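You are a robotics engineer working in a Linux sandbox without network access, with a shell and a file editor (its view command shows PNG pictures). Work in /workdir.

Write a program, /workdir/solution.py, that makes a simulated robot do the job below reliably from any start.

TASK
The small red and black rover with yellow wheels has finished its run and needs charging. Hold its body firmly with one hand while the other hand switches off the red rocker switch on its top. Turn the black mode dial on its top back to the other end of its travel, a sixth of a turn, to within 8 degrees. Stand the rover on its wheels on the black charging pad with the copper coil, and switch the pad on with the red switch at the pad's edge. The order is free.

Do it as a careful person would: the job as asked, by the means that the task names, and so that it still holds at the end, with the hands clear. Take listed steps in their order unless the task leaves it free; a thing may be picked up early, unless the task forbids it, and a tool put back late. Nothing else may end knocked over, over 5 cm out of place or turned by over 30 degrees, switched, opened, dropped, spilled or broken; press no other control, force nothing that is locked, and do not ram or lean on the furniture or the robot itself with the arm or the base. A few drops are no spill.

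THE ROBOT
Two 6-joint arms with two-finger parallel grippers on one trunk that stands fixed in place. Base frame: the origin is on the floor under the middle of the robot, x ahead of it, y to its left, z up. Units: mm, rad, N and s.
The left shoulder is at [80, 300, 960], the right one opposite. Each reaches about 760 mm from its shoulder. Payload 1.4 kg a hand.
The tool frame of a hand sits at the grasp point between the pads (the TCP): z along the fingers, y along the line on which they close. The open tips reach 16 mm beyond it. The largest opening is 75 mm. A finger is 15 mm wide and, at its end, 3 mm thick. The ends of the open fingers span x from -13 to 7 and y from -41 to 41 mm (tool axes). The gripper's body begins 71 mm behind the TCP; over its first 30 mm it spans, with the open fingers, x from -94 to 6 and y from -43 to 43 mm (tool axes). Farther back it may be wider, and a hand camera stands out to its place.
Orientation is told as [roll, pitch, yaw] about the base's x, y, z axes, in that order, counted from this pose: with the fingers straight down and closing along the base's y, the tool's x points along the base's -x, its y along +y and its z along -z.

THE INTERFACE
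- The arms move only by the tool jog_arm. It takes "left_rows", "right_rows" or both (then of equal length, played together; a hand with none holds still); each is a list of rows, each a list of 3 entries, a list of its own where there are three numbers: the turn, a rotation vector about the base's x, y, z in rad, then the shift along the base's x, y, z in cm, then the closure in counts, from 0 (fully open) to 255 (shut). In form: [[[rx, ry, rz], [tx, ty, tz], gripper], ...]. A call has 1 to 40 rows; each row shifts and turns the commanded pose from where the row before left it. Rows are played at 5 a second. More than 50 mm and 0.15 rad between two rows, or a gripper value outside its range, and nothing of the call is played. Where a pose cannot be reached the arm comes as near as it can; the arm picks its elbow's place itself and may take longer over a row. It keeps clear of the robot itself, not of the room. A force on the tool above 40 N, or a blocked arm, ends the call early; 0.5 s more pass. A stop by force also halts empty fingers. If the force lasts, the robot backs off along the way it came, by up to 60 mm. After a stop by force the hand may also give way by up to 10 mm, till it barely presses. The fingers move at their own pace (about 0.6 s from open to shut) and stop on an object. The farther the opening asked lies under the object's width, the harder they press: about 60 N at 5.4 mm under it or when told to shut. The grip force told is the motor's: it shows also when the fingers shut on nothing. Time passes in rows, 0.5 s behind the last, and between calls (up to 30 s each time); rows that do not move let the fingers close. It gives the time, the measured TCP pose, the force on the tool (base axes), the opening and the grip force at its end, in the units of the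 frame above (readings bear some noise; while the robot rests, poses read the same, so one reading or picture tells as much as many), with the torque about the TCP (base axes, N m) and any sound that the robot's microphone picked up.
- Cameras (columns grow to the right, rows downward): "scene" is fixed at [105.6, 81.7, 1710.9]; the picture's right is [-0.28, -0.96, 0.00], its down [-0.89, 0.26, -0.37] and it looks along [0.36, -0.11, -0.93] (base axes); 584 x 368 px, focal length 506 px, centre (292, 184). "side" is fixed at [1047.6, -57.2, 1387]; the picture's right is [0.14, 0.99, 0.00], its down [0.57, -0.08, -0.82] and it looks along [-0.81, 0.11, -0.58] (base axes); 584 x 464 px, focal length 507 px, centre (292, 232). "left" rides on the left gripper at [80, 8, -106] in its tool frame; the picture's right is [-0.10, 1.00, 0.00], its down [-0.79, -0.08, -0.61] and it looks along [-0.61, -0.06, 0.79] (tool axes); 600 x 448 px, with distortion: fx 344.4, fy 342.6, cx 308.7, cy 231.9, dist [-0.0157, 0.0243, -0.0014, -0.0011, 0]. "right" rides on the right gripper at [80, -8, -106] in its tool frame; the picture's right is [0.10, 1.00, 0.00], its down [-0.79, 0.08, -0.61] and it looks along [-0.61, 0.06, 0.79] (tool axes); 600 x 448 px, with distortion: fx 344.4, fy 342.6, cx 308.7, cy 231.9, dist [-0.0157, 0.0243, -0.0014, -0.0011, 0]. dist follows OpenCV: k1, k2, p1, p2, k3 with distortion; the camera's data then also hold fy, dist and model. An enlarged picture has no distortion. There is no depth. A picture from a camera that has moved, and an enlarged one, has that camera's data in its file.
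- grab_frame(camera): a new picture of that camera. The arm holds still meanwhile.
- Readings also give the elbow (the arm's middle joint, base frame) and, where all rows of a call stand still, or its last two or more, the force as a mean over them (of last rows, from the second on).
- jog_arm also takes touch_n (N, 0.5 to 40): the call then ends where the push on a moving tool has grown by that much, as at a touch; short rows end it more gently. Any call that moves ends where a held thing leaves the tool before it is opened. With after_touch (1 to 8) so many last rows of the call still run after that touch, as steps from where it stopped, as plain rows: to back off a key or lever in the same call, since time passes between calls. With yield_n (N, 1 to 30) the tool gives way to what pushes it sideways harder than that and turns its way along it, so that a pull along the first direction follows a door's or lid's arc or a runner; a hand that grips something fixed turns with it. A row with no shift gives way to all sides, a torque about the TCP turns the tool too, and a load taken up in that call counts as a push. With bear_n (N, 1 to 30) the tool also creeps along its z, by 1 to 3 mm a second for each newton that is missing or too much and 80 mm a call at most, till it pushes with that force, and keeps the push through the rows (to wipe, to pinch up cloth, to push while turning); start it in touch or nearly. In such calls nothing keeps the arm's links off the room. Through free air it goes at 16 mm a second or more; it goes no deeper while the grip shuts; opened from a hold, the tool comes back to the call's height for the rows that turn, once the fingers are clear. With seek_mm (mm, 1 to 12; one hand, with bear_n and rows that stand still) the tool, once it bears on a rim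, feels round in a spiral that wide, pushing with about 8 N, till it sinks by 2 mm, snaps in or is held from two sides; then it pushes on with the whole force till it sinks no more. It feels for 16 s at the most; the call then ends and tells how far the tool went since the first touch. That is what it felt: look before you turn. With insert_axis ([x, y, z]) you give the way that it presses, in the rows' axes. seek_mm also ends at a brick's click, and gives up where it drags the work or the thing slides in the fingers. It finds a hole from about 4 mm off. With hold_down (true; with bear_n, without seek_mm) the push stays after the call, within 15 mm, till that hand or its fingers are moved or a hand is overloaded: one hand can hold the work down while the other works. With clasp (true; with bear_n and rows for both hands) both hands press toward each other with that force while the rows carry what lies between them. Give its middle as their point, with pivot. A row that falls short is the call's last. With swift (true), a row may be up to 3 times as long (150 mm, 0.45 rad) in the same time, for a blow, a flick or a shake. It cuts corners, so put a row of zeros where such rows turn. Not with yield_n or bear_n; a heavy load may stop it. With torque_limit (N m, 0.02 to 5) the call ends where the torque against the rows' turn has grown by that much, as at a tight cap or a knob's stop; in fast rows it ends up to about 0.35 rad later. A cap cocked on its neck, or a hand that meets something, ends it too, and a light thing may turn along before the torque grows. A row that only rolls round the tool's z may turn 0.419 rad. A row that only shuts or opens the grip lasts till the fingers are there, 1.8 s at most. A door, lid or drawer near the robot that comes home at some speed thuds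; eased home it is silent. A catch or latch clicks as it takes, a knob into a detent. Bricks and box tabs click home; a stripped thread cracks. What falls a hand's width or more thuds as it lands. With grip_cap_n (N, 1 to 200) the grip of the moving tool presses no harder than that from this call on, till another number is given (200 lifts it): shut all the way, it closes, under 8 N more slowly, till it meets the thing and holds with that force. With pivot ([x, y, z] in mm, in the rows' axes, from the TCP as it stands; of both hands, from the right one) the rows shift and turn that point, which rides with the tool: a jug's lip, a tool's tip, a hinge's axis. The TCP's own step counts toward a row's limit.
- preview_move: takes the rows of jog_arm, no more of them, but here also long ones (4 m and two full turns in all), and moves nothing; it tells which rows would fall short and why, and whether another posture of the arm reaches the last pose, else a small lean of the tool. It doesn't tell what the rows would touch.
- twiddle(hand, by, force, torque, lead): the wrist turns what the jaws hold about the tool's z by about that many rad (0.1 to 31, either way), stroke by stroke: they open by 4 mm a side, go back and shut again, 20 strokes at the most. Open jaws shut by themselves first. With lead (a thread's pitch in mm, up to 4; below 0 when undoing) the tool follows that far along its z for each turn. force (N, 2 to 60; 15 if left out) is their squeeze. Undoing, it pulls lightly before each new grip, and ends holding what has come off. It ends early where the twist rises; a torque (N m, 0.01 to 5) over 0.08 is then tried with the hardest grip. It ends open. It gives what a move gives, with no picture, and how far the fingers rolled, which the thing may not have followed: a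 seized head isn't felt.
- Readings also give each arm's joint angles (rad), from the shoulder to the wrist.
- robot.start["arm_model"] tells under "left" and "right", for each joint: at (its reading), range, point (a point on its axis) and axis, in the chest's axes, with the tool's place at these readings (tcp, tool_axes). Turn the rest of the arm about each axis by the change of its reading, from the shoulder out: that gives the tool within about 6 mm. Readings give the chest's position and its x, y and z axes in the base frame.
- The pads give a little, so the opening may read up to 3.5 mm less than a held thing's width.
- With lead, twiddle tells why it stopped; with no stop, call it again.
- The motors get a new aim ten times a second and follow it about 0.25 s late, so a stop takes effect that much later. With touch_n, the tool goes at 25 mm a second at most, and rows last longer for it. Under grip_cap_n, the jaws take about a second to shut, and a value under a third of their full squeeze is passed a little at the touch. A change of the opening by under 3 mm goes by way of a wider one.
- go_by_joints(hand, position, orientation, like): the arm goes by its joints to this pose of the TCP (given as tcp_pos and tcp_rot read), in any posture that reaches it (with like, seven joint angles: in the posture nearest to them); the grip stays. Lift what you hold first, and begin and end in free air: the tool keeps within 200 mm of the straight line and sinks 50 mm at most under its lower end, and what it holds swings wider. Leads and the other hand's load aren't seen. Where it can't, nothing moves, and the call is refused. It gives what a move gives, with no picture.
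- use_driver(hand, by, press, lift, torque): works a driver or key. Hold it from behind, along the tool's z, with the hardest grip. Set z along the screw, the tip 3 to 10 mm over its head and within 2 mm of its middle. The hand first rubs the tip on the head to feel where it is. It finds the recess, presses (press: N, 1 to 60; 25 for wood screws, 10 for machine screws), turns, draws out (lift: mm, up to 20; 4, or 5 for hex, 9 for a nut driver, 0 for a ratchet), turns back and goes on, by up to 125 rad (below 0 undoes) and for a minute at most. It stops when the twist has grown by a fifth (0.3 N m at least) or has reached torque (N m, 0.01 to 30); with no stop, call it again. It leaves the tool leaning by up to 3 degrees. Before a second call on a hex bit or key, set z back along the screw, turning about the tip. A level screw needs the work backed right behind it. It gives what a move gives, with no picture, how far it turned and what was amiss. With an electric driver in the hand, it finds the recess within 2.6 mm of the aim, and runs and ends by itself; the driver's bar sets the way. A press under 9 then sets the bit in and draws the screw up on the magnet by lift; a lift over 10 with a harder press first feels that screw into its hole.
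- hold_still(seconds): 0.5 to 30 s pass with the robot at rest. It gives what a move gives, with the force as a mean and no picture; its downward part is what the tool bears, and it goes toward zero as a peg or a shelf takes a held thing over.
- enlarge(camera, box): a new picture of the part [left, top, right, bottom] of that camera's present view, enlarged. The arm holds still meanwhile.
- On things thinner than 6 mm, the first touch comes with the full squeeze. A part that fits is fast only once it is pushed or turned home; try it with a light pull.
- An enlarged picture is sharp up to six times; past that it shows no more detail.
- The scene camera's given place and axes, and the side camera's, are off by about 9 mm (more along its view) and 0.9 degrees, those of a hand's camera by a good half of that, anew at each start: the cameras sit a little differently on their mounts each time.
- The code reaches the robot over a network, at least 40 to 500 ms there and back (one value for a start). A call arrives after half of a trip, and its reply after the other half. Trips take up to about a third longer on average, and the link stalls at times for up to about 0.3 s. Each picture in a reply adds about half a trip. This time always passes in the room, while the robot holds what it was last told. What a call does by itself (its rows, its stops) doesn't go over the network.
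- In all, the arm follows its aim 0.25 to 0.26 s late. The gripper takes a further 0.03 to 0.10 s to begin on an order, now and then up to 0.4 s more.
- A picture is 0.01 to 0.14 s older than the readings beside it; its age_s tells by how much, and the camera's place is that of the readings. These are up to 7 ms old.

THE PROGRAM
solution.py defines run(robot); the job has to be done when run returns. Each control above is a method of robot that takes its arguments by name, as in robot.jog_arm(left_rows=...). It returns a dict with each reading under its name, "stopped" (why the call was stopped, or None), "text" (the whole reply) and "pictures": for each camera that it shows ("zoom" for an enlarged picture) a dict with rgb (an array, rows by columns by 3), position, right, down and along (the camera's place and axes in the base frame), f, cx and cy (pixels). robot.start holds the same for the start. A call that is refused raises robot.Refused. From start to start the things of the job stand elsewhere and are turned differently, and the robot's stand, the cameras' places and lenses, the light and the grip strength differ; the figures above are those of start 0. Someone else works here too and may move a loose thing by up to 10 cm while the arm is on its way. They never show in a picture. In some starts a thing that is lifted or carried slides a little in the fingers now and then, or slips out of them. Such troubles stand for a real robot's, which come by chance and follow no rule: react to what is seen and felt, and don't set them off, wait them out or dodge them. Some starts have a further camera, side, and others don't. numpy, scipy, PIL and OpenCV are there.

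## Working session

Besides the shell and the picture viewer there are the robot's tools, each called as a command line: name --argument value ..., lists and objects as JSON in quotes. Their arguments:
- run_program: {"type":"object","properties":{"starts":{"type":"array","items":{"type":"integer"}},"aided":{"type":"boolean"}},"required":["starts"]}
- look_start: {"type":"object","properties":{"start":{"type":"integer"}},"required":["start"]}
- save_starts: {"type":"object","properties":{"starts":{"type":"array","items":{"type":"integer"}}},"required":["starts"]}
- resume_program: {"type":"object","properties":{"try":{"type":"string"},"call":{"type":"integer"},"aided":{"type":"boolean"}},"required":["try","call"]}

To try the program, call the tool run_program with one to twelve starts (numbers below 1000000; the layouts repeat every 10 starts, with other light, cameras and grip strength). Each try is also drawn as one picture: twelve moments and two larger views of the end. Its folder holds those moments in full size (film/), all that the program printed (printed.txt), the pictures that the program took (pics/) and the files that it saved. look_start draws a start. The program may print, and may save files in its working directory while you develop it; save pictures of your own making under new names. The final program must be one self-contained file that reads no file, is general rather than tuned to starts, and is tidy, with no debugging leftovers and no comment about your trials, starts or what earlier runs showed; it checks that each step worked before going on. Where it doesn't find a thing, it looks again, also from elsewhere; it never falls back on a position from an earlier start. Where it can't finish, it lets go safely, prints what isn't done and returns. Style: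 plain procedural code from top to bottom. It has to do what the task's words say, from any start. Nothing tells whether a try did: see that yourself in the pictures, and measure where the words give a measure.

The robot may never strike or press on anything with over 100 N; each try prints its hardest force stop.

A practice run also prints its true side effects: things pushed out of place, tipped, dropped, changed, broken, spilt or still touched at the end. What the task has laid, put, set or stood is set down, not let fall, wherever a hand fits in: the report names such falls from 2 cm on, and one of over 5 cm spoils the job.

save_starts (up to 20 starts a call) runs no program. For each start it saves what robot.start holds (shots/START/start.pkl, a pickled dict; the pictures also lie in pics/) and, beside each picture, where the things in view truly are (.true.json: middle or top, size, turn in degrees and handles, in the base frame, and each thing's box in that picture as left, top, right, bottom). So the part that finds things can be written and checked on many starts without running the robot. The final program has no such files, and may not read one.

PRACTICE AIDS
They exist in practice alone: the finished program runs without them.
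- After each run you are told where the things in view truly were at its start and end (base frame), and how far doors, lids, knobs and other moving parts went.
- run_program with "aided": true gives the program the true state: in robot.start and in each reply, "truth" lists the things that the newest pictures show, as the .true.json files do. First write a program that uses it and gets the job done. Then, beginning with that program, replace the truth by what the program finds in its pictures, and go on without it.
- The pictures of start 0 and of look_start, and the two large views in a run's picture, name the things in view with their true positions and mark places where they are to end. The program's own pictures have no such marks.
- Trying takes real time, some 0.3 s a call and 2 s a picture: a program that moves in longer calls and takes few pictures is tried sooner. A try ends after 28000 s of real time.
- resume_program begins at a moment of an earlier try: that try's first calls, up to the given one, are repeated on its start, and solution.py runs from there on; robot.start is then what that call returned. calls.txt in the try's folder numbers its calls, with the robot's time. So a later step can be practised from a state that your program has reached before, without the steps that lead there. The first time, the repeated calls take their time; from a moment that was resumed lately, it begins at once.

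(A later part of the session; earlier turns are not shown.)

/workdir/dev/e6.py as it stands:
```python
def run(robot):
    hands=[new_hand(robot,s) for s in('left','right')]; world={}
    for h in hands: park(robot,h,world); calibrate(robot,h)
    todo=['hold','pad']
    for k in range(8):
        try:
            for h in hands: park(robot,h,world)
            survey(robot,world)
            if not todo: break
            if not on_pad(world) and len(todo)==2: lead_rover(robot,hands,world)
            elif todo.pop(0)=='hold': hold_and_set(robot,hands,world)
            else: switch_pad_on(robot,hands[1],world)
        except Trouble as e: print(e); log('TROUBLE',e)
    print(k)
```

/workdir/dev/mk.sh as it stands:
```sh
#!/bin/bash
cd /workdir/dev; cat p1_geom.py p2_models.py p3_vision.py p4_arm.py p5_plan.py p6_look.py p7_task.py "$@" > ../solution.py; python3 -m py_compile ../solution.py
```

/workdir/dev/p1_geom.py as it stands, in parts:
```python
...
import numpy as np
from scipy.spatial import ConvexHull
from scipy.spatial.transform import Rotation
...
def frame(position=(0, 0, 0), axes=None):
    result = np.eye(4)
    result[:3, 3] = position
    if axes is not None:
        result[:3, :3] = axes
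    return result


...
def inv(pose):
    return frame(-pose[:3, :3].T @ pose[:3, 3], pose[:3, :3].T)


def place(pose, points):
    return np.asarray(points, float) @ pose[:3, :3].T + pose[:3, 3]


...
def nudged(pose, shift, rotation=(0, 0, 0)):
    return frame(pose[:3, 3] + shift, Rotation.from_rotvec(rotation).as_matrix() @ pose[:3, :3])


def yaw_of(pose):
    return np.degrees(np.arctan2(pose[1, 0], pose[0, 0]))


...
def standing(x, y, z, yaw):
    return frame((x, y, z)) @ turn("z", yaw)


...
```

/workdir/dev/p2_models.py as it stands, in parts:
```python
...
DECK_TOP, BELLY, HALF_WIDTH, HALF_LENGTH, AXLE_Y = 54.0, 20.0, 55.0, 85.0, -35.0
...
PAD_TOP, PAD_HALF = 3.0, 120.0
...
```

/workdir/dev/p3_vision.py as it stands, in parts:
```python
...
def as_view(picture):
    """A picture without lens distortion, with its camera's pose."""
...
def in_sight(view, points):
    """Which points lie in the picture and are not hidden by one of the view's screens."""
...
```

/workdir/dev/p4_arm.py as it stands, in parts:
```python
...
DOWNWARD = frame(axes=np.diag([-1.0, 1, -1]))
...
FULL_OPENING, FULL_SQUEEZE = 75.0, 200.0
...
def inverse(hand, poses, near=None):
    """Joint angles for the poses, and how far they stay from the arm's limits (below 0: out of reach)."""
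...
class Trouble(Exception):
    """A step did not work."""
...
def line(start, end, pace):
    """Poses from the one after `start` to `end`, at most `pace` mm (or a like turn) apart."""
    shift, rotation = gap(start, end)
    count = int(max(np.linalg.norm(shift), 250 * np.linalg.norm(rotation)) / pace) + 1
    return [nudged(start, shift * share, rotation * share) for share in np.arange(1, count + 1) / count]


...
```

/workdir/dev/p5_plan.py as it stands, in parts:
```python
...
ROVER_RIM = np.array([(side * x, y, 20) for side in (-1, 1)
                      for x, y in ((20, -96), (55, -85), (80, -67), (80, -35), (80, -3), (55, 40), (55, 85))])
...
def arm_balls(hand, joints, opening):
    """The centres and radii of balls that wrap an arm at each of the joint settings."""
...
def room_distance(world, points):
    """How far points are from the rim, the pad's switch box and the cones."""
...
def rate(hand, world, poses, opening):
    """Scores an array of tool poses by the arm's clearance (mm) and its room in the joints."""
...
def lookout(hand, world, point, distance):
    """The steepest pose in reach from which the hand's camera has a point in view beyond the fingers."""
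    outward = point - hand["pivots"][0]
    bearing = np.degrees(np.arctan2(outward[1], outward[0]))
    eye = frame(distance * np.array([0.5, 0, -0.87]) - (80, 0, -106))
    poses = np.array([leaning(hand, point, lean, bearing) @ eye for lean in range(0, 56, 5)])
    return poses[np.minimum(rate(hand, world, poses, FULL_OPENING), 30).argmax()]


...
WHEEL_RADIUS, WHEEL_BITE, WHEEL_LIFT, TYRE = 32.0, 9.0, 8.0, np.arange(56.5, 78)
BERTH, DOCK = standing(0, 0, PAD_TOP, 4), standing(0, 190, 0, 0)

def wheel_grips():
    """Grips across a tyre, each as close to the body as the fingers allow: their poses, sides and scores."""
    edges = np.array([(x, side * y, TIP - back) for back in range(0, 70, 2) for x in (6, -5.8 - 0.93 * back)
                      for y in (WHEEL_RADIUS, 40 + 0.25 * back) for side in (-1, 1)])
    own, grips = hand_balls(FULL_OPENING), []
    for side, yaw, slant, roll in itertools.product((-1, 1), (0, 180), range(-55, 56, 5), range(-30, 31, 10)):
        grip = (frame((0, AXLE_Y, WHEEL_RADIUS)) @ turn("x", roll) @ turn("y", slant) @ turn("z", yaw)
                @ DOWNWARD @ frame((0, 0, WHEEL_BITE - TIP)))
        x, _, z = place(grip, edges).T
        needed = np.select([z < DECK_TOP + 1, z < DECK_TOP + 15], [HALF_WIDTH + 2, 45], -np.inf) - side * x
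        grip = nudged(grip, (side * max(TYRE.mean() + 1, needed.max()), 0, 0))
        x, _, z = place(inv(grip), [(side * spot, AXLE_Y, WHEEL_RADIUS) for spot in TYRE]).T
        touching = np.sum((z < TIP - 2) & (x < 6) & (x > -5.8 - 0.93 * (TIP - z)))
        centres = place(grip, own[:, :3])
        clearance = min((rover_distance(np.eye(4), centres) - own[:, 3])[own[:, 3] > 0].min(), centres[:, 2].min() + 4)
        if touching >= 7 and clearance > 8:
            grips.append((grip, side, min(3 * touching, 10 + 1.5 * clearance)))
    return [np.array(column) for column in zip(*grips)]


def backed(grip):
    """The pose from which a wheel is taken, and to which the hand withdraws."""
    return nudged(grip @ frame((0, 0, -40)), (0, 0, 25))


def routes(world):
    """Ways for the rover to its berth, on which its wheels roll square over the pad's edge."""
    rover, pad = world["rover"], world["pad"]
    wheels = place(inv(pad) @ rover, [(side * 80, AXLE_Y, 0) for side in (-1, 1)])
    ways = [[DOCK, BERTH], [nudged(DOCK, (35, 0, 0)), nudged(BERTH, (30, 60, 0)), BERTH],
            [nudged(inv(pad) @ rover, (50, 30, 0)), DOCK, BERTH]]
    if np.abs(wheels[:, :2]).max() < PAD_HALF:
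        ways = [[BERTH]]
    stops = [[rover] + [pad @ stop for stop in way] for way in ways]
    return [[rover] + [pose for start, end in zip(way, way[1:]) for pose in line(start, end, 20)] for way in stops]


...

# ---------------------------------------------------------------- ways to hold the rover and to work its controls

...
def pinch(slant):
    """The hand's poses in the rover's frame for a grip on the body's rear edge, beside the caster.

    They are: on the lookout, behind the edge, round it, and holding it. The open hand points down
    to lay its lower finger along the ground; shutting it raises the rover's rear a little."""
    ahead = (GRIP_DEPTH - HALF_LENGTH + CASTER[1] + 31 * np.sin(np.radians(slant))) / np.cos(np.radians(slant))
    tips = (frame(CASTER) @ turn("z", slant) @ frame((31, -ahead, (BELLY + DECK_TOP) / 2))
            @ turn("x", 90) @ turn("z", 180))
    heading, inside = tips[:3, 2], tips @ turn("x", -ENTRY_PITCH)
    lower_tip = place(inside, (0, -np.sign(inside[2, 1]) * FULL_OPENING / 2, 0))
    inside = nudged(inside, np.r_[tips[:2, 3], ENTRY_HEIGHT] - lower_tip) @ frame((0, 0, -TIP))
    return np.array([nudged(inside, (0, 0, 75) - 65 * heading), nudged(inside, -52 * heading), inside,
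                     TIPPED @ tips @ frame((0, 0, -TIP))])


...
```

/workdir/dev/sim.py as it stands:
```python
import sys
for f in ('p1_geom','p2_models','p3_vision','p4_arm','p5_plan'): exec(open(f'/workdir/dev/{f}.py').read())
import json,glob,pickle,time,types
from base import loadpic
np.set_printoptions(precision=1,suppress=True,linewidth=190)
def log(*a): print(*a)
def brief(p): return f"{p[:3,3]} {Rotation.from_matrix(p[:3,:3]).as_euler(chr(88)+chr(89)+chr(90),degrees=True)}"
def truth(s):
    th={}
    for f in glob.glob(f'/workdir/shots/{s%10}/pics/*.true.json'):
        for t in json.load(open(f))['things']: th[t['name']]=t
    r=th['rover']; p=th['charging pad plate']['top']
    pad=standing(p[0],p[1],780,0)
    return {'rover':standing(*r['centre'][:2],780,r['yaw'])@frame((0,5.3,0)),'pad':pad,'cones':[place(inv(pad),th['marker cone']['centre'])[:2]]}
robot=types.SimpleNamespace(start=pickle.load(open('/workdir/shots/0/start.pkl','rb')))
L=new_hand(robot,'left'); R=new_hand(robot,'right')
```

```bash
cd /workdir/runs/016_start3; cat > /workdir/dev/mont.py <<'EOF'
import sys,cv2,numpy as np
out,cols,files=sys.argv[1],int(sys.argv[2]),sys.argv[3:]
W=1500//cols; H=int(W*.76)
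M=np.zeros((H*((len(files)+cols-1)//cols),W*cols,3),np.uint8)
for k,f in enumerate(files):
    i=cv2.imread(f); s=min(W/i.shape[1],H/i.shape[0]); i=cv2.resize(i,None,fx=s,fy=s,interpolation=cv2.INTER_AREA)[:H,:W]
    M[k//cols*H:k//cols*H+i.shape[0],k%cols*W:k%cols*W+i.shape[1]]=i
cv2.imwrite(out,M)
EOF
python3 ../../dev/mont.py /workdir/dev/m.png 4 dbg_1[5-9].jpg dbg_2[0-7].jpg dbg_3[0-6].jpg
```

```text
(no output)
```

View /workdir/dev/m.png

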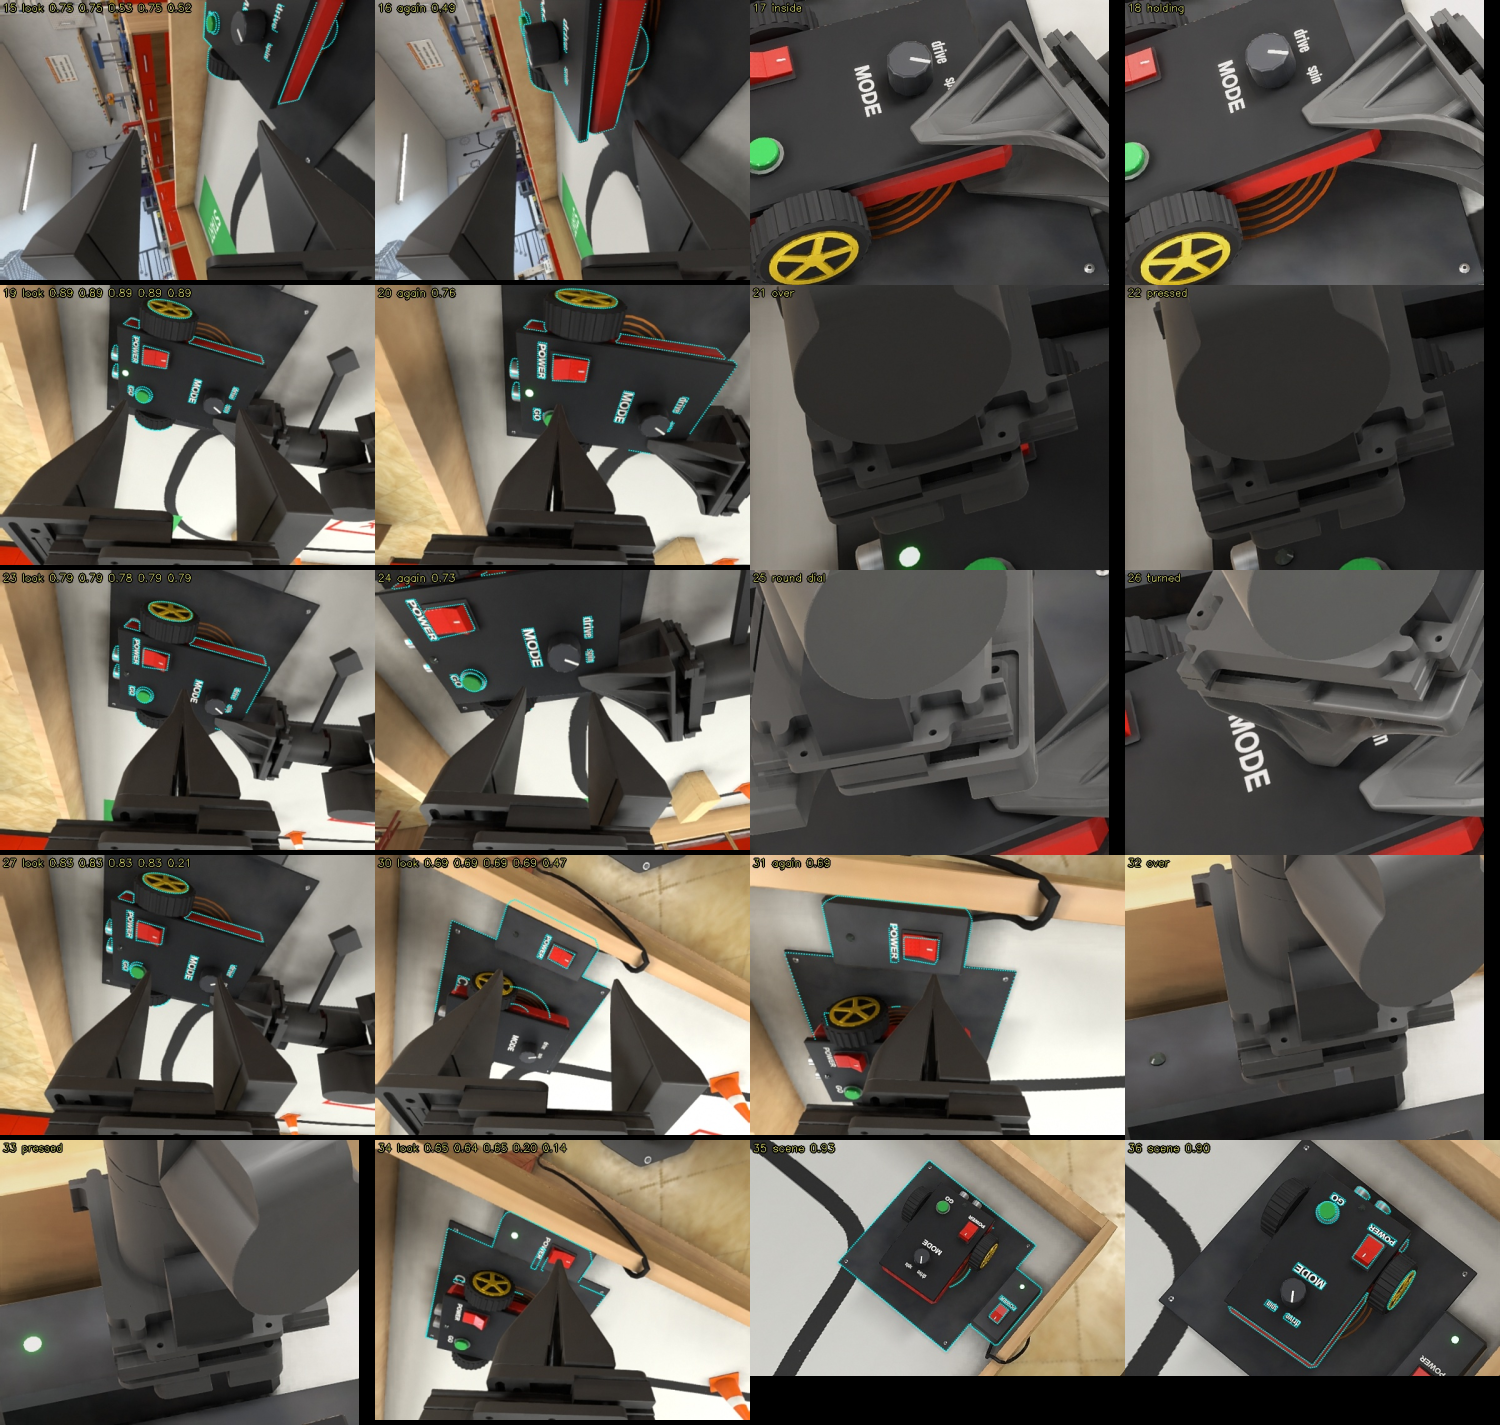

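```bash
cd /workdir/dev; cat > t26.py <<'EOF'
from sim import *
G,SD,Q=wheel_grips(); B=np.array([backed(g) for g in G]); print(len(G))
def eul(g): return Rotation.from_matrix((g@inv(DOWNWARD))[:3,:3]).as_euler('XYZ',degrees=True).round().astype(int).tolist()
def best(w,p):
    out=[]
    for H in(L,R):
        S=np.minimum(np.minimum(rate(H,w,p@frame((0,0,4))@G,64),rate(H,w,p@B,75)),Q)
        for sd in(-1,1):
            i=np.where(SD==sd,S,-999).argmax(); out.append((S[i],H['side'][0],sd,eul(G[i]),Q[i]))
    return out
if __name__=='__main__':
    w=truth(4); print([b for b in best(w,w['rover'])])
    for yaw in(-20,0,20):
        print('yaw',yaw,'cols x',list(range(490,640,20)))
        for y in range(240,-21,-40):
            row=[]
            for x in range(490,640,20):
                b=best(w,standing(x,y,780,yaw)); row.append('/'.join(f'{max(v[0],0):2.0f}' if v[0]>0 else ' .' for v in b))
            print(f'{y:4d}',' | '.join(row))
EOF
time python3 t26.py | sed 's/np.float64//g; s/np.int64//g'
```

```text
224
[((8.195445666631485), 'l', -1, [-20, -30, 0], (28.161299865709047)), ((33.0), 'l', 1, [0, -25, 0], (33.0)), ((1.1430405521159628), 'r', -1, [10, 5, 180], (39.51221648651672)), ((27.0), 'r', 1, [20, -15, 0], (27.0))]
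yaw -20 cols x [490, 510, 530, 550, 570, 590, 610, 630]
 240  ./48/ ./ . |  8/45/ ./ . | 19/39/ ./ . | 27/39/ ./ . | 27/33/ ./ . | 27/ ./ ./ . | 27/ ./ ./ . | 35/ ./ ./ .
 200  ./45/ ./ . |  8/45/ ./ . | 19/39/ ./ . | 27/33/ 4/ . | 27/14/ 3/ . | 27/ ./ ./ . | 27/ ./ ./ . | 35/ ./ ./ .
 160  ./45/ ./ . |  8/39/ ./ . | 19/33/ 0/ . | 27/33/16/ . | 27/ ./12/ . | 27/ ./12/ . | 27/ ./ 7/ . | 35/ ./ ./ .
 120  ./35/ ./19 |  8/39/ 2/ . | 19/33/ 3/ . | 27/ ./23/ . | 27/ ./12/ . | 27/ ./ 8/ . | 27/ ./14/ . | 35/ ./19/ .
  80  ./35/ ./29 |  8/33/ 2/27 | 19/ ./12/ . | 27/ ./23/ . | 27/ ./20/ . | 27/ ./19/ . | 27/ ./ 8/ . | 35/ ./11/ .
  40  ./24/ ./36 |  8/ ./ 2/30 | 19/ ./18/27 | 27/ ./26/ . | 27/ ./20/ . | 27/ ./19/ . | 27/ ./20/ . | 35/ ./18/ .
   0  ./ ./ ./39 |  8/ ./ 5/36 | 19/ ./19/30 | 27/ ./27/14 | 27/ ./27/ . | 20/ ./20/ . | 24/ ./20/ . | 24/ ./24/ .
yaw 0 cols x [490, 510, 530, 550, 570, 590, 610, 630]
 240  3/45/ ./ . | 22/45/ 8/ . | 36/39/15/ . | 27/33/14/ . | 27/10/ ./ . | 27/ ./ ./ . | 27/ ./ ./ . | 35/ ./ ./ .
 200  3/45/ ./ . | 22/39/11/ . | 36/37/23/ . | 27/33/20/ . | 27/ ./ 8/ . | 27/ ./ ./ . | 27/ ./ ./ . | 35/ ./ ./ .
 160  3/45/ ./ . | 22/39/13/ . | 36/33/28/ . | 27/21/20/ . | 27/ ./ 8/ . | 27/ ./ 4/ . | 27/ ./ ./ . | 35/ ./ 1/ .
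 120  3/39/ 2/ . | 22/33/20/ . | 36/21/34/ . | 27/ ./24/ . | 27/ ./19/ . | 27/ ./ 8/ . | 27/ ./ 5/ . | 35/ ./16/ .
  80  3/30/ 3/ . | 22/21/22/ . | 36/ ./36/ . | 27/ ./26/ . | 27/ ./19/ . | 27/ ./19/ . | 24/ ./21/ . | 30/ ./21/ .
  40  3/21/ 3/21 | 22/ ./22/ . | 36/ ./36/ . | 27/ ./27/ . | 27/ ./27/ . | 20/ ./20/ . | 21/ ./21/ . | 24/ ./24/ .
   0  3/ ./ 3/30 | 19/ ./19/21 | 19/ ./19/ . | 20/ ./20/ . | 20/ ./27/ . | 19/ ./27/ . | 21/ ./24/ . | 21/ ./24/ .
yaw 20 cols x [490, 510, 530, 550, 570, 590, 610, 630]
 240 10/45/10/ . | 23/39/23/ . | 27/36/ 6/ . | 27/33/ ./ . | 27/21/ ./ . | 27/ ./ ./ . | 36/ ./ ./ . | 42/ ./ ./ .
 200 10/45/10/ . | 23/39/23/ . | 27/33/14/ . | 27/27/ 4/ . | 27/ ./ ./ . | 27/ ./ ./ . | 36/ ./10/ . | 42/ ./17/ .
 160 10/39/10/ . | 23/36/23/ . | 27/33/22/ . | 27/21/ 8/ . | 27/ ./ 8/ . | 27/ ./12/ . | 36/ ./18/ . | 42/ ./28/ .
 120 10/39/10/ . | 23/33/23/ . | 27/27/24/ . | 27/ ./19/ . | 27/ ./19/ . | 27/ ./14/ . | 27/ ./24/ . | 35/ ./31/ .
  80  6/36/10/ . | 21/30/23/ . | 27/21/27/ . | 27/ ./27/ . | 20/ ./20/ . | 21/ ./24/ . | 24/ ./27/ . | 33/ ./37/ .
  40  4/30/10/ . | 21/27/21/ . | 27/ ./27/ . | 20/ ./27/ . | 19/ ./27/ . | 21/ ./26/ . | 21/ ./27/ . | 29/ ./37/ .
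   0  ./27/ ./21 |  5/ ./ 5/ . | 17/ ./17/ . | 19/ ./27/ . | 19/ ./27/ . | 10/ ./27/ . | 13/ ./36/ . | 24/ ./42/ .
real	0m13.729s
user	0m13.756s
sys	0m0.078s
```

```bash
cd /workdir/dev; cat > t27.py <<'EOF'
from sim import *
# how far can the rover be moved before part of it leaves the scene picture, or a parked arm hides it
def parked(H): return arm_balls(H,inverse(H,standing(300,560*H['sign'],960,45*H['sign'])@DOWNWARD)[0],75)
out=[]
for s in range(60):
    d=pickle.load(open(f'../shots/{s}/start.pkl','rb')); w=truth(s); v=as_view(d['pictures']['scene'])
    worst=1
    for a in range(0,360,30):
        p=nudged(w['rover'],100*np.array([np.cos(np.radians(a)),np.sin(np.radians(a)),0]))
        worst=min(worst,in_sight(v,place(p,ROVER_RIM+(0,0,34))).mean())
    pad=in_sight(v,place(w['pad'],[(x,y,0) for x in(-180,-120,0,120) for y in(-120,0,120)])).mean()
    out.append((s,round(worst,2),round(pad,2),round(v['f']/np.linalg.norm(v['pose'][:3,3]-w['rover'][:3,3]),2)))
print([o for o in out if o[1]<1 or o[2]<1]); print(sorted(o[3] for o in out)[::6])
EOF
python3 t27.py | sed 's/np.float64//g'
```

```text
[(4, 1, (0.92), (0.45)), (5, (0.79), (1.0), (0.37)), (21, (0.93), (1.0), (0.33)), (22, (0.86), (1.0), (0.44)), (23, (0.79), (1.0), (0.37)), (24, (0.93), (1.0), (0.51)), (25, 1, (0.92), (0.45)), (28, 1, (0.83), (0.45)), (29, 1, (0.92), (0.47)), (30, 1, (0.75), (0.49)), (31, (0.93), (1.0), (0.33)), (42, 1, (0.83), (0.46)), (48, (0.79), (1.0), (0.43)), (51, (0.93), (1.0), (0.32)), (54, (0.93), (1.0), (0.42)), (55, (0.93), (1.0), (0.47))]
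[(0.29), (0.31), (0.33), (0.39), (0.42), (0.43), (0.45), (0.45), (0.47), (0.49)]
```

```bash
cd /workdir/dev; python3 - <<'EOF'
s=open('p5_plan.py').read()
a=s.index('def routes(world)'); b=s.index('# ---------------------------------------------------------------- ways to hold')
s=s[:a]+'''def rate_grips(hand, world, grips, spots):
    """Scores each wheel grip (rows) with the rover at each spot in the pad's frame (columns)."""
    rovers = world["pad"] @ np.array(spots)
    return np.minimum(rate(hand, world, rovers @ frame((0, 0, WHEEL_LIFT / 2)) @ grips[:, None], 2 * WHEEL_RADIUS),
                      rate(hand, world, rovers @ np.array([backed(grip) for grip in grips])[:, None], FULL_OPENING))


def plan_lead(hands, worlds, ready):
    """The first stage of the easiest way to lead the rover to its berth: a hand, its grip, the rover's route.

    A stage is what one grip can do. The wheels roll onto the pad along a lane square to its edge.
    Each hand is judged in the world as that hand sees it; `ready` is the hand already at the rover."""
    grips, quality = wheel_grips()
    world = worlds[ready["side"]]
    start, lane = inv(world["pad"]) @ world["rover"], [DOCK] + line(DOCK, BERTH, 40)
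    spots = [start] + [standing(x, y, 0, yaw) for x in (-70, -45, -20, 10, 50, 100) for y in (190, 240, 290, 350)
                       for yaw in (-15, 0, 20)] + lane
    dock = len(spots) - len(lane)
    on_lane = np.arange(len(spots)) >= dock
    on_lane[0] = np.abs(place(start, [(side * 80, AXLE_Y, 0) for side in (-1, 1)])[:, :2]).max() < PAD_HALF

    scores = np.vstack([np.minimum(rate_grips(hand, worlds[hand["side"]], grips, spots), quality[:, None])
                        for hand in hands])
    sweep = np.array([room_distance(world, place(world["pad"] @ spot, ROVER_RIM)).min() for spot in spots])
    scores[:, 1:] = np.minimum(scores[:, 1:], sweep[1:] + 10)
    by_dock = np.c_[scores[:, :dock], np.minimum.accumulate(scores[:, dock:], axis=1)]
    stages = np.minimum(scores[:, :, None], np.where(on_lane[:, None], scores[:, None], by_dock[:, None]))
    places = np.array([np.r_[spot[:2, 3], 2 * yaw_of(spot)] for spot in spots])
    costs = 1 + (30 / np.maximum(stages, 1)) ** 2 + 0.003 * np.linalg.norm(places[:, None] - places, axis=2)
    costs[stages < 5] = np.inf
    costs[:, 0] += 0.6 * np.repeat([hand is not ready for hand in hands], len(grips))[:, None]
    to_go = dijkstra(costs.min(0).T, indices=len(spots) - 1)
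    efforts = costs[:, 0, 1:] + to_go[1:]
    if np.isinf(efforts.min()):
        raise Trouble("there is no room to get at the rover")
    choice, end = np.unravel_index(efforts.argmin(), efforts.shape)
    stops = [start, spots[end + 1]] if on_lane[0] or end + 1 <= dock else [start, DOCK, spots[end + 1]]
    route = [start] + [pose for here, there in zip(stops, stops[1:]) for pose in line(here, there, 20)]
    log("  plan", hands[choice // len(grips)]["side"], brief(grips[choice % len(grips)] @ inv(DOWNWARD)), "to", places[end + 1] / (1, 1, 2), f"score {stages[choice, 0, end + 1]:.0f} effort {efforts.min():.1f}")  # DEBUG
    return hands[choice // len(grips)], grips[choice % len(grips)], [inv(start) @ pose for pose in route]


'''+s[b:]
s=s.replace("grips.append((grip, side, min(","grips.append((grip, min(").replace("their poses, sides and scores","their poses and scores")
s=s.replace("BERTH, DOCK = standing(0, 0, PAD_TOP, 4)","BERTH, DOCK = standing(0, 3, PAD_TOP, 4)")
s=s.replace("for lean in range(0, 56, 5)])","for lean in range(-15, 56, 5)])")
s=s.replace("return np.array([nudged(inside, (0, 0, 75) - 65 * heading),","return np.array([nudged(inside, (0, 0, 85) - 65 * heading + 45 * tips[:3, 0]),")
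open('p5_plan.py','w').write(s)
s=open('p1_geom.py').read()
s=s.replace("from scipy.spatial import ConvexHull","from scipy.sparse.csgraph import dijkstra\nfrom scipy.spatial import ConvexHull")
open('p1_geom.py','w').write(s)
EOF
cat > t25.py <<'EOF'
from sim import *
rng=np.random.default_rng(int(sys.argv[1])); M=int(sys.argv[1])>0
out=[]
def log(*a): out.append(f"{a[1][0]} {a[4].round().astype(int).tolist()} {a[5].split()[1]}") if a[0]=='  plan' else None
for s in range(10):
    w=truth(s); t=time.time(); out.clear()
    while M:
        a=rng.uniform(0,6.3); p=nudged(w['rover'],rng.uniform(50,100)*np.array([np.cos(a),np.sin(a),0]),(0,0,rng.uniform(-.25,.25)))
        if room_distance(w,place(p,ROVER_RIM)).min()>5: w['rover']=p; break
    st=(inv(w['pad'])@w['rover'])
    for k in range(6):
        try: h,g,route=plan_lead([L,R],{'left':w,'right':w},L)
        except Trouble as e: out.append(str(e)); break
        w['rover']=w['rover']@route[-1]
        if np.allclose(w['rover'],w['pad']@BERTH): break
    print(s,st[:2,3].round(),round(yaw_of(st)),' | '.join(out),round(time.time()-t),flush=True)
EOF
(python3 t25.py 0 > o0.txt; python3 t25.py 2 > o2.txt) & (python3 t25.py 1 > o1.txt; python3 t25.py 3 > o3.txt); wait; cat o0.txt o1.txt o2.txt o3.txt
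```

```text
  plan right [-82.1 -35.   38.8] [ -0. -15.   0.] to [0. 3. 4.] score 27 effort 3.5
0 [-57. 221.] 30  5
  plan left [ 68.8 -35.   38.6] [ -0. -20.   0.] to [-45. 240.  20.] score 39 effort 5.0
  plan right [-82.1 -35.   38.8] [ -0. -15.   0.] to [0. 3. 4.] score 27 effort 3.6
1 [  4. 386.] 8  10
  plan left [ 68.8 -35.   38.6] [ -0. -20.   0.] to [-70. 290.  20.] score 39 effort 6.1
  plan right [-83.9 -36.1  38.5] [ 10. -20.   0.] to [0. 3. 4.] score 19 effort 5.1
2 [-66. 295.] 12  10
  plan right [-79.6 -35.   38.6] [ -0. -20.   0.] to [0. 3. 4.] score 20 effort 4.6
3 [ 58. 249.] 2  5
  plan left [ 70.9 -35.   38.3] [ -0. -25.   0.] to [-70. 240.   0.] score 33 effort 6.0
  plan right [-79.6 -35.   38.6] [ -0. -20.   0.] to [0. 3. 4.] score 20 effort 4.6
4 [-71. 229.] -20  10
  plan left [-80.8 -33.9  38.2] [-10. -25.  -0.] to [-45. 190.   0.] score 31 effort 5.2
  plan right [-82.1 -35.   38.8] [ -0. -15.   0.] to [0. 3. 4.] score 27 effort 3.4
5 [ 70. 275.] 38  10
  plan left [-76.1 -35.   38.1] [ -0. -30.   0.] to [ 50. 190.  20.] score 35 effort 5.0
  plan right [-82.1 -35.   38.8] [ -0. -15.   0.] to [0. 3. 4.] score 27 effort 3.5
6 [157. 266.] -6  10
  plan left [ 68.8 -35.   38.6] [ -0. -20.   0.] to [-45. 240.   0.] score 37 effort 5.1
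  plan right [-82.1 -35.   38.8] [ -0. -15.   0.] to [0. 3. 4.] score 27 effort 3.6
7 [ 14. 376.] -18  10
  plan right [-79.6 -35.   38.6] [ -0. -20.   0.] to [0. 3. 4.] score 20 effort 4.5
8 [-42. 204.] -2  5
  plan left [-76.1 -35.   38.1] [ -0. -30.   0.] to [ 50. 190.  20.] score 35 effort 5.0
  plan right [-82.1 -35.   38.8] [ -0. -15.   0.] to [0. 3. 4.] score 27 effort 3.5
9 [ 11. 296.] 44  9
  plan right [-82.1 -35.   38.8] [ -0. -15.   0.] to [0. 3. 4.] score 22 effort 4.1
0 [  6. 201.] 28  5
  plan left [-79.6 -35.   38.6] [ -0. -20.   0.] to [-45. 190.   0.] score 33 effort 5.1
  plan right [-82.1 -35.   38.8] [ -0. -15.   0.] to [0. 3. 4.] score 27 effort 3.4
1 [ 38. 324.] 9  10
  plan left [-82.1 -35.   38.8] [ -0. -15.   0.] to [  0.  152.6   0.8] score 27 effort 6.3
  plan right [-79.6 -35.   38.6] [ -0. -20.   0.] to [0. 3. 4.] score 21 effort 4.2
2 [ 20. 310.] 13  10
  plan right [-83.9 -36.1  38.5] [ 10. -20.   0.] to [0. 3. 4.] score 19 effort 5.1
3 [ 14. 327.] -4  5
  plan left [ 70.9 -35.   38.3] [ -0. -25.   0.] to [-70. 240.   0.] score 33 effort 6.0
  plan right [-79.6 -35.   38.6] [ -0. -20.   0.] to [0. 3. 4.] score 20 effort 4.6
4 [-53. 289.] -13  10
  plan left [-80.8 -33.9  38.2] [-10. -25.  -0.] to [-45. 190.   0.] score 31 effort 5.4
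  plan right [-82.1 -35.   38.8] [ -0. -15.   0.] to [0. 3. 4.] score 27 effort 3.4
5 [ 55. 348.] 52  10
  plan left [-73.4 -35.   36.5] [ -0. -50.   0.] to [100. 240.  20.] score 43 effort 6.7
  plan left [-80.8 -33.9  38.2] [-10. -25.  -0.] to [ 50. 190.  20.] score 33 effort 4.9
  plan right [-82.1 -35.   38.8] [ -0. -15.   0.] to [0. 3. 4.] score 27 effort 3.5
6 [241. 247.] -5  15
  plan left [ 68.8 -35.   38.6] [ -0. -20.   0.] to [-45. 290.  20.] score 39 effort 5.2
  plan right [-82.1 -35.   38.8] [ -0. -15.   0.] to [0. 3. 4.] score 27 effort 3.7
7 [  4. 433.] -5  10
  plan left [ 72.2 -33.9  38.5] [-10. -20.   0.] to [-70. 240.   0.] score 27 effort 6.5
  plan right [-79.6 -35.   38.6] [ -0. -20.   0.] to [0. 3. 4.] score 20 effort 4.6
8 [-97. 198.] 2  9
  plan right [-83.9 -33.9  38.5] [-10. -20.   0.] to [0. 3. 4.] score 19 effort 4.9
9 [ 26. 216.] 56  5
  plan right [-79.6 -35.   38.6] [ -0. -20.   0.] to [0. 3. 4.] score 20 effort 4.7
0 [-62. 285.] 39  5
  plan left [-79.6 -35.   38.6] [ -0. -20.   0.] to [-45. 190.   0.] score 34 effort 5.4
  plan right [-82.1 -35.   38.8] [ -0. -15.   0.] to [0. 3. 4.] score 27 effort 3.4
1 [ 71. 430.] 15  10
  plan left [ 68.8 -35.   38.6] [ -0. -20.   0.] to [-70. 290.  20.] score 39 effort 6.3
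  plan right [-83.9 -36.1  38.5] [ 10. -20.   0.] to [0. 3. 4.] score 19 effort 5.1
2 [-46. 344.] 6  10
  plan right [-82.1 -35.   38.8] [ -0. -15.   0.] to [0. 3. 4.] score 27 effort 3.4
3 [ 16. 184.] -8  5
  plan left [ 70.9 -35.   38.3] [ -0. -25.   0.] to [-70. 240.   0.] score 33 effort 6.1
  plan right [-79.6 -35.   38.6] [ -0. -20.   0.] to [0. 3. 4.] score 20 effort 4.6
4 [-43. 319.] -15  10
  plan left [-80.4 -32.9  37.7] [-20. -30.   0.] to [-45. 190. -15.] score 26 effort 5.8
  plan right [-82.1 -35.   38.8] [ -0. -15.   0.] to [0. 3. 4.] score 26 effort 3.5
5 [119. 209.] 35  10
  plan left [-76.1 -35.   38.1] [ -0. -30.   0.] to [ 50. 190.  20.] score 35 effort 4.8
  plan right [-82.1 -35.   38.8] [ -0. -15.   0.] to [0. 3. 4.] score 27 effort 3.5
6 [ 77. 257.] 4  10
  plan left [ 68.8 -35.   38.6] [ -0. -20.   0.] to [-45. 290.  20.] score 39 effort 5.1
  plan right [-82.1 -35.   38.8] [ -0. -15.   0.] to [0. 3. 4.] score 27 effort 3.7
7 [-74. 411.] -15  10
  plan right [-82.1 -35.   38.8] [ -0. -15.   0.] to [0. 3. 4.] score 27 effort 3.2
8 [ -5. 139.] 4  5
  plan left [ 68.8 -35.   38.6] [ -0. -20.   0.] to [-45. 290.  20.] score 39 effort 4.9
  plan right [-82.1 -35.   38.8] [ -0. -15.   0.] to [0. 3. 4.] score 27 effort 3.7
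9 [-29. 360.] 36  9
  plan left [ 70.  -33.8  38.7] [-10. -15.  -0.] to [-45. 190.  20.] score 36 effort 4.8
  plan right [-82.1 -35.   38.8] [ -0. -15.   0.] to [0. 3. 4.] score 27 effort 3.4
0 [ -4. 252.] 39  10
  plan left [ 68.8 -35.   38.6] [ -0. -20.   0.] to [-45. 240.  20.] score 39 effort 4.9
  plan right [-82.1 -35.   38.8] [ -0. -15.   0.] to [0. 3. 4.] score 27 effort 3.6
1 [-43. 359.] 6  10
  plan left [-82.1 -35.   38.8] [ -0. -15.   0.] to [  0.  152.6   0.8] score 27 effort 6.4
  plan right [-79.6 -35.   38.6] [ -0. -20.   0.] to [0. 3. 4.] score 21 effort 4.2
2 [-14. 341.] 12  10
  plan right [-82.1 -35.   38.8] [ -0. -15.   0.] to [0. 3. 4.] score 27 effort 3.7
3 [-14. 282.] 9  5
  plan right [-83.9 -36.1  38.5] [ 10. -20.   0.] to [0. 3. 4.] score 19 effort 4.8
4 [ -9. 213.] -16  5
  plan left [-79.6 -35.   38.6] [ -0. -20.   0.] to [-45. 190.   0.] score 34 effort 4.9
  plan right [-82.1 -35.   38.8] [ -0. -15.   0.] to [0. 3. 4.] score 27 effort 3.4
5 [ 49. 214.] 24  10
  plan left [-73.4 -34.1  37.3] [-10. -40.   0.] to [100. 190.   0.] score 38 effort 6.3
  plan left [-76.1 -35.   38.1] [ -0. -30.   0.] to [ 50. 190.  20.] score 35 effort 4.8
  plan right [-82.1 -35.   38.8] [ -0. -15.   0.] to [0. 3. 4.] score 27 effort 3.5
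6 [221. 257.] -11  15
  plan left [-76.1 -35.   38.1] [ -0. -30.   0.] to [ 50. 190.  20.] score 35 effort 5.1
  plan right [-82.1 -35.   38.8] [ -0. -15.   0.] to [0. 3. 4.] score 27 effort 3.5
7 [ 76. 327.] -19  10
  plan right [-79.6 -35.   38.6] [ -0. -20.   0.] to [0. 3. 4.] score 16 effort 5.7
8 [-34. 153.] 4  5
  plan left [ 68.8 -35.   38.6] [ -0. -20.   0.] to [-45. 290.  20.] score 39 effort 4.9
  plan right [-82.1 -35.   38.8] [ -0. -15.   0.] to [0. 3. 4.] score 27 effort 3.7
9 [-27. 334.] 49  10
```

```bash
cd /workdir/dev; ls; cat mk.sh; wc -l p*.py e6.py dbg.py; cat p1_geom.py p2_models.py
```

```text
base.py
dbg.py
e1.py
e2.py
e3.py
e4.py
e5.py
e6.py
ecommon.py
feas.py
m.png
mk.sh
mont.py
o0.txt
o1.txt
o2.txt
o3.txt
p1_geom.py
p2_models.py
p3_vision.py
p4_arm.py
p5_plan.py
p5_push_old.py
p6_look.py
p7_task.py
scenes0.png
scenes1.png
sim.py
summ.py
t1.py
t10.py
t11.py
t12.py
t13.py
t14.py
t15.py
t16.py
t17.py
t18.py
t19.py
t2.py
t20.py
t21.py
t22.py
t23.py
t24.py
t25.py
t26.py
t27.py
t3.py
t4.py
t5.py
t6.py
t7.py
t8.py
t9.py
viz.py
#!/bin/bash
cd /workdir/dev; cat p1_geom.py p2_models.py p3_vision.py p4_arm.py p5_plan.py p6_look.py p7_task.py "$@" > ../solution.py; python3 -m py_compile ../solution.py
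   60 p1_geom.py
   93 p2_models.py
  215 p3_vision.py
  155 p4_arm.py
  228 p5_plan.py
  201 p5_push_old.py
  119 p6_look.py
  155 p7_task.py
   14 e6.py
   21 dbg.py
 1261 total
import itertools

import cv2
import numpy as np
from scipy.sparse.csgraph import dijkstra
from scipy.spatial import ConvexHull
from scipy.spatial.transform import Rotation

# ---------------------------------------------------------------- frames (mm, 4 x 4 matrices)


def frame(position=(0, 0, 0), axes=None):
    result = np.eye(4)
    result[:3, 3] = position
    if axes is not None:
        result[:3, :3] = axes
    return result


def turn(axis, degrees):
    return frame(axes=Rotation.from_euler(axis, degrees, degrees=True).as_matrix())


def inv(pose):
    return frame(-pose[:3, :3].T @ pose[:3, 3], pose[:3, :3].T)


def place(pose, points):
    return np.asarray(points, float) @ pose[:3, :3].T + pose[:3, 3]


def unit(vector):
    return vector / np.linalg.norm(vector, axis=-1, keepdims=True)


def gap(start, end):
    """The shift and the rotation vector that lead from one pose to another."""
    return end[:3, 3] - start[:3, 3], Rotation.from_matrix(end[:3, :3] @ start[:3, :3].T).as_rotvec()


def nudged(pose, shift, rotation=(0, 0, 0)):
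    return frame(pose[:3, 3] + shift, Rotation.from_rotvec(rotation).as_matrix() @ pose[:3, :3])


def yaw_of(pose):
    return np.degrees(np.arctan2(pose[1, 0], pose[0, 0]))


def tilt_of(pose):
    return np.degrees(np.arccos(np.clip(pose[2, 2], -1, 1)))


def standing(x, y, z, yaw):
    return frame((x, y, z)) @ turn("z", yaw)


def wrapped(degrees):
    return (degrees + 180) % 360 - 180


# ---------------------------------------------------------------- what the things look like

BLACK, GREY, WHITE, MAT = (45, 45, 47), (150, 150, 150), (225, 225, 225), (185, 187, 185)
RED, GREEN, YELLOW, COPPER = (185, 35, 35), (50, 165, 75), (205, 165, 30), (150, 95, 55)
SLATE, ORANGE = (62, 63, 67), (230, 100, 30)


def solid(points, colour):
    points = np.array(points, float)
    planes = np.unique(ConvexHull(points).equations.round(5), axis=0)
    return {"points": points, "planes": planes, "colour": colour}


def block(x, y, z, colour, bevel=0):
    points = []
    for signs in itertools.product((0, 1), repeat=3):
        corner = np.array([x[signs[0]], y[signs[1]], z[signs[2]]], float)
        inward = bevel * (1 - 2 * np.array(signs))
        points += [corner + inward * (1 - np.eye(3)[k]) for k in range(3 if bevel else 1)]
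    return solid(points, colour)


def drum(axis, centre, radius, span, colour, sides=20):
    angles = np.arange(sides) * 2 * np.pi / sides
    ring = np.c_[np.cos(angles), np.sin(angles)] * radius + centre
    return solid(np.vstack([np.insert(ring, axis, end, axis=1) for end in span]), colour)


def label(x, y, z, width, height):
    return block((x - width / 2, x + width / 2), (y - height / 2, y + height / 2), (z - 1, z + 0.1), WHITE)


def rocker(pivot, raised):
    """A rocker along y whose end on the side `raised` (+1 or -1) stands up."""
    profile = [(-14.3, 2), (14.3, 2), (-14.6, 6), (12.0, 11.8)]
    return solid([np.add(pivot, (x, raised * y, z)) for x in (-9, 9) for y, z in profile], RED)


# The rover's frame lies on the ground under the middle of its deck: x to its left, y to its rear.
DECK_TOP, BELLY, HALF_WIDTH, HALF_LENGTH, AXLE_Y = 54.0, 20.0, 55.0, 85.0, -35.0
ROVER_SWITCH, ROVER_LAMP = np.array([-33.0, -40, 54]), np.array([0.0, -75.5, 55])
DIAL, DIAL_RADIUS, DIAL_TOP = np.array([0.0, 40, 54]), 13.0, 72.0
ROVER_PARTS = [
    block((-55, 55), (-85, 85), (46, 54), BLACK, 1),
    block((-55, 55), (-85, 85), (20, 46), RED, 5),
    drum(2, DIAL[:2], DIAL_RADIUS, (54, DIAL_TOP), BLACK),
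    drum(2, (25, -50), 11.5, (54, 56), GREY),
    drum(2, (25, -50), 8.7, (56, 61.5), GREEN),
    drum(2, (0, 65), 13, (8, 20), GREY),
    label(25.2, -67.8, 54, 14.6, 7), label(-33, -63.9, 54, 31, 6.6), label(0.3, 14.1, 54, 35, 9),
    label(13.1, 61.4, 54, 12, 6), label(-12.3, 61.4, 54, 16.5, 6),
]
for side in (-1, 1):
    ROVER_PARTS += [
        drum(0, (AXLE_Y, 32), 31.5, (side * 56, side * 78), BLACK, 28),
        drum(0, (AXLE_Y, 32), 23, (side * 78, side * 80), YELLOW),
        drum(1, (side * 13, 34), 8, (-96, -85), GREY, 12),
    ]
ROVER_ON = ROVER_PARTS + [rocker(ROVER_SWITCH, -1)]
ROVER_OFF = ROVER_PARTS + [rocker(ROVER_SWITCH, 1)]

# The pad's frame lies on the table under the coil, with the switch box on its -x side.
PAD_TOP, PAD_HALF = 3.0, 120.0
PAD_SWITCH, PAD_LAMP = np.array([-150.0, 20, 30]), np.array([-150.0, -42, 31])
PAD_PARTS = [
    block((-120, 120), (-120, 120), (0, 3), SLATE),
    block((-180, -120), (-60, 60), (0, 30), SLATE, 4),
    drum(2, (0, 0), 62.5, (2, 3.1), COPPER, 40),
    drum(2, (0, 0), 29.5, (2, 3.2), SLATE, 24),
    label(0, -90.3, 3, 88, 15), label(-150, -4, 30, 32, 6.6),
]
PAD_OFF = PAD_PARTS + [rocker(PAD_SWITCH, 1)]
PAD_ON = PAD_PARTS + [rocker(PAD_SWITCH, -1)]

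# A finger, section by section: distance behind its tip, its -x edge, its inner and its outer face.
TIP = 16.0
FINGER = [(0, -5.8, 0, 2.7), (26.7, -30.7, 1, 7.5), (55, -52.4, 2.1, 19.4), (70, -76, 2.5, 27)]


def fingers(opening, sections, grow=0.0):
    """Both fingers in the tool frame, grown by a margin."""
    return [solid([(x, side * (opening / 2 + y), TIP - back + grow * (back == 0))
                   for back, edge, inner, outer in piece
                   for x in (6 + grow, edge - grow) for y in (inner - grow, outer + grow)], BLACK)
            for side in (-1, 1) for piece in zip(sections, sections[1:])]


def gripper(opening, grow):
    reach = max(opening / 2 + 27, 43) + grow
    body = block((-100 - grow, 6 + grow), (-reach, reach), (-90, -50 + grow), BLACK)
    return fingers(opening, FINGER, grow) + [body]
```

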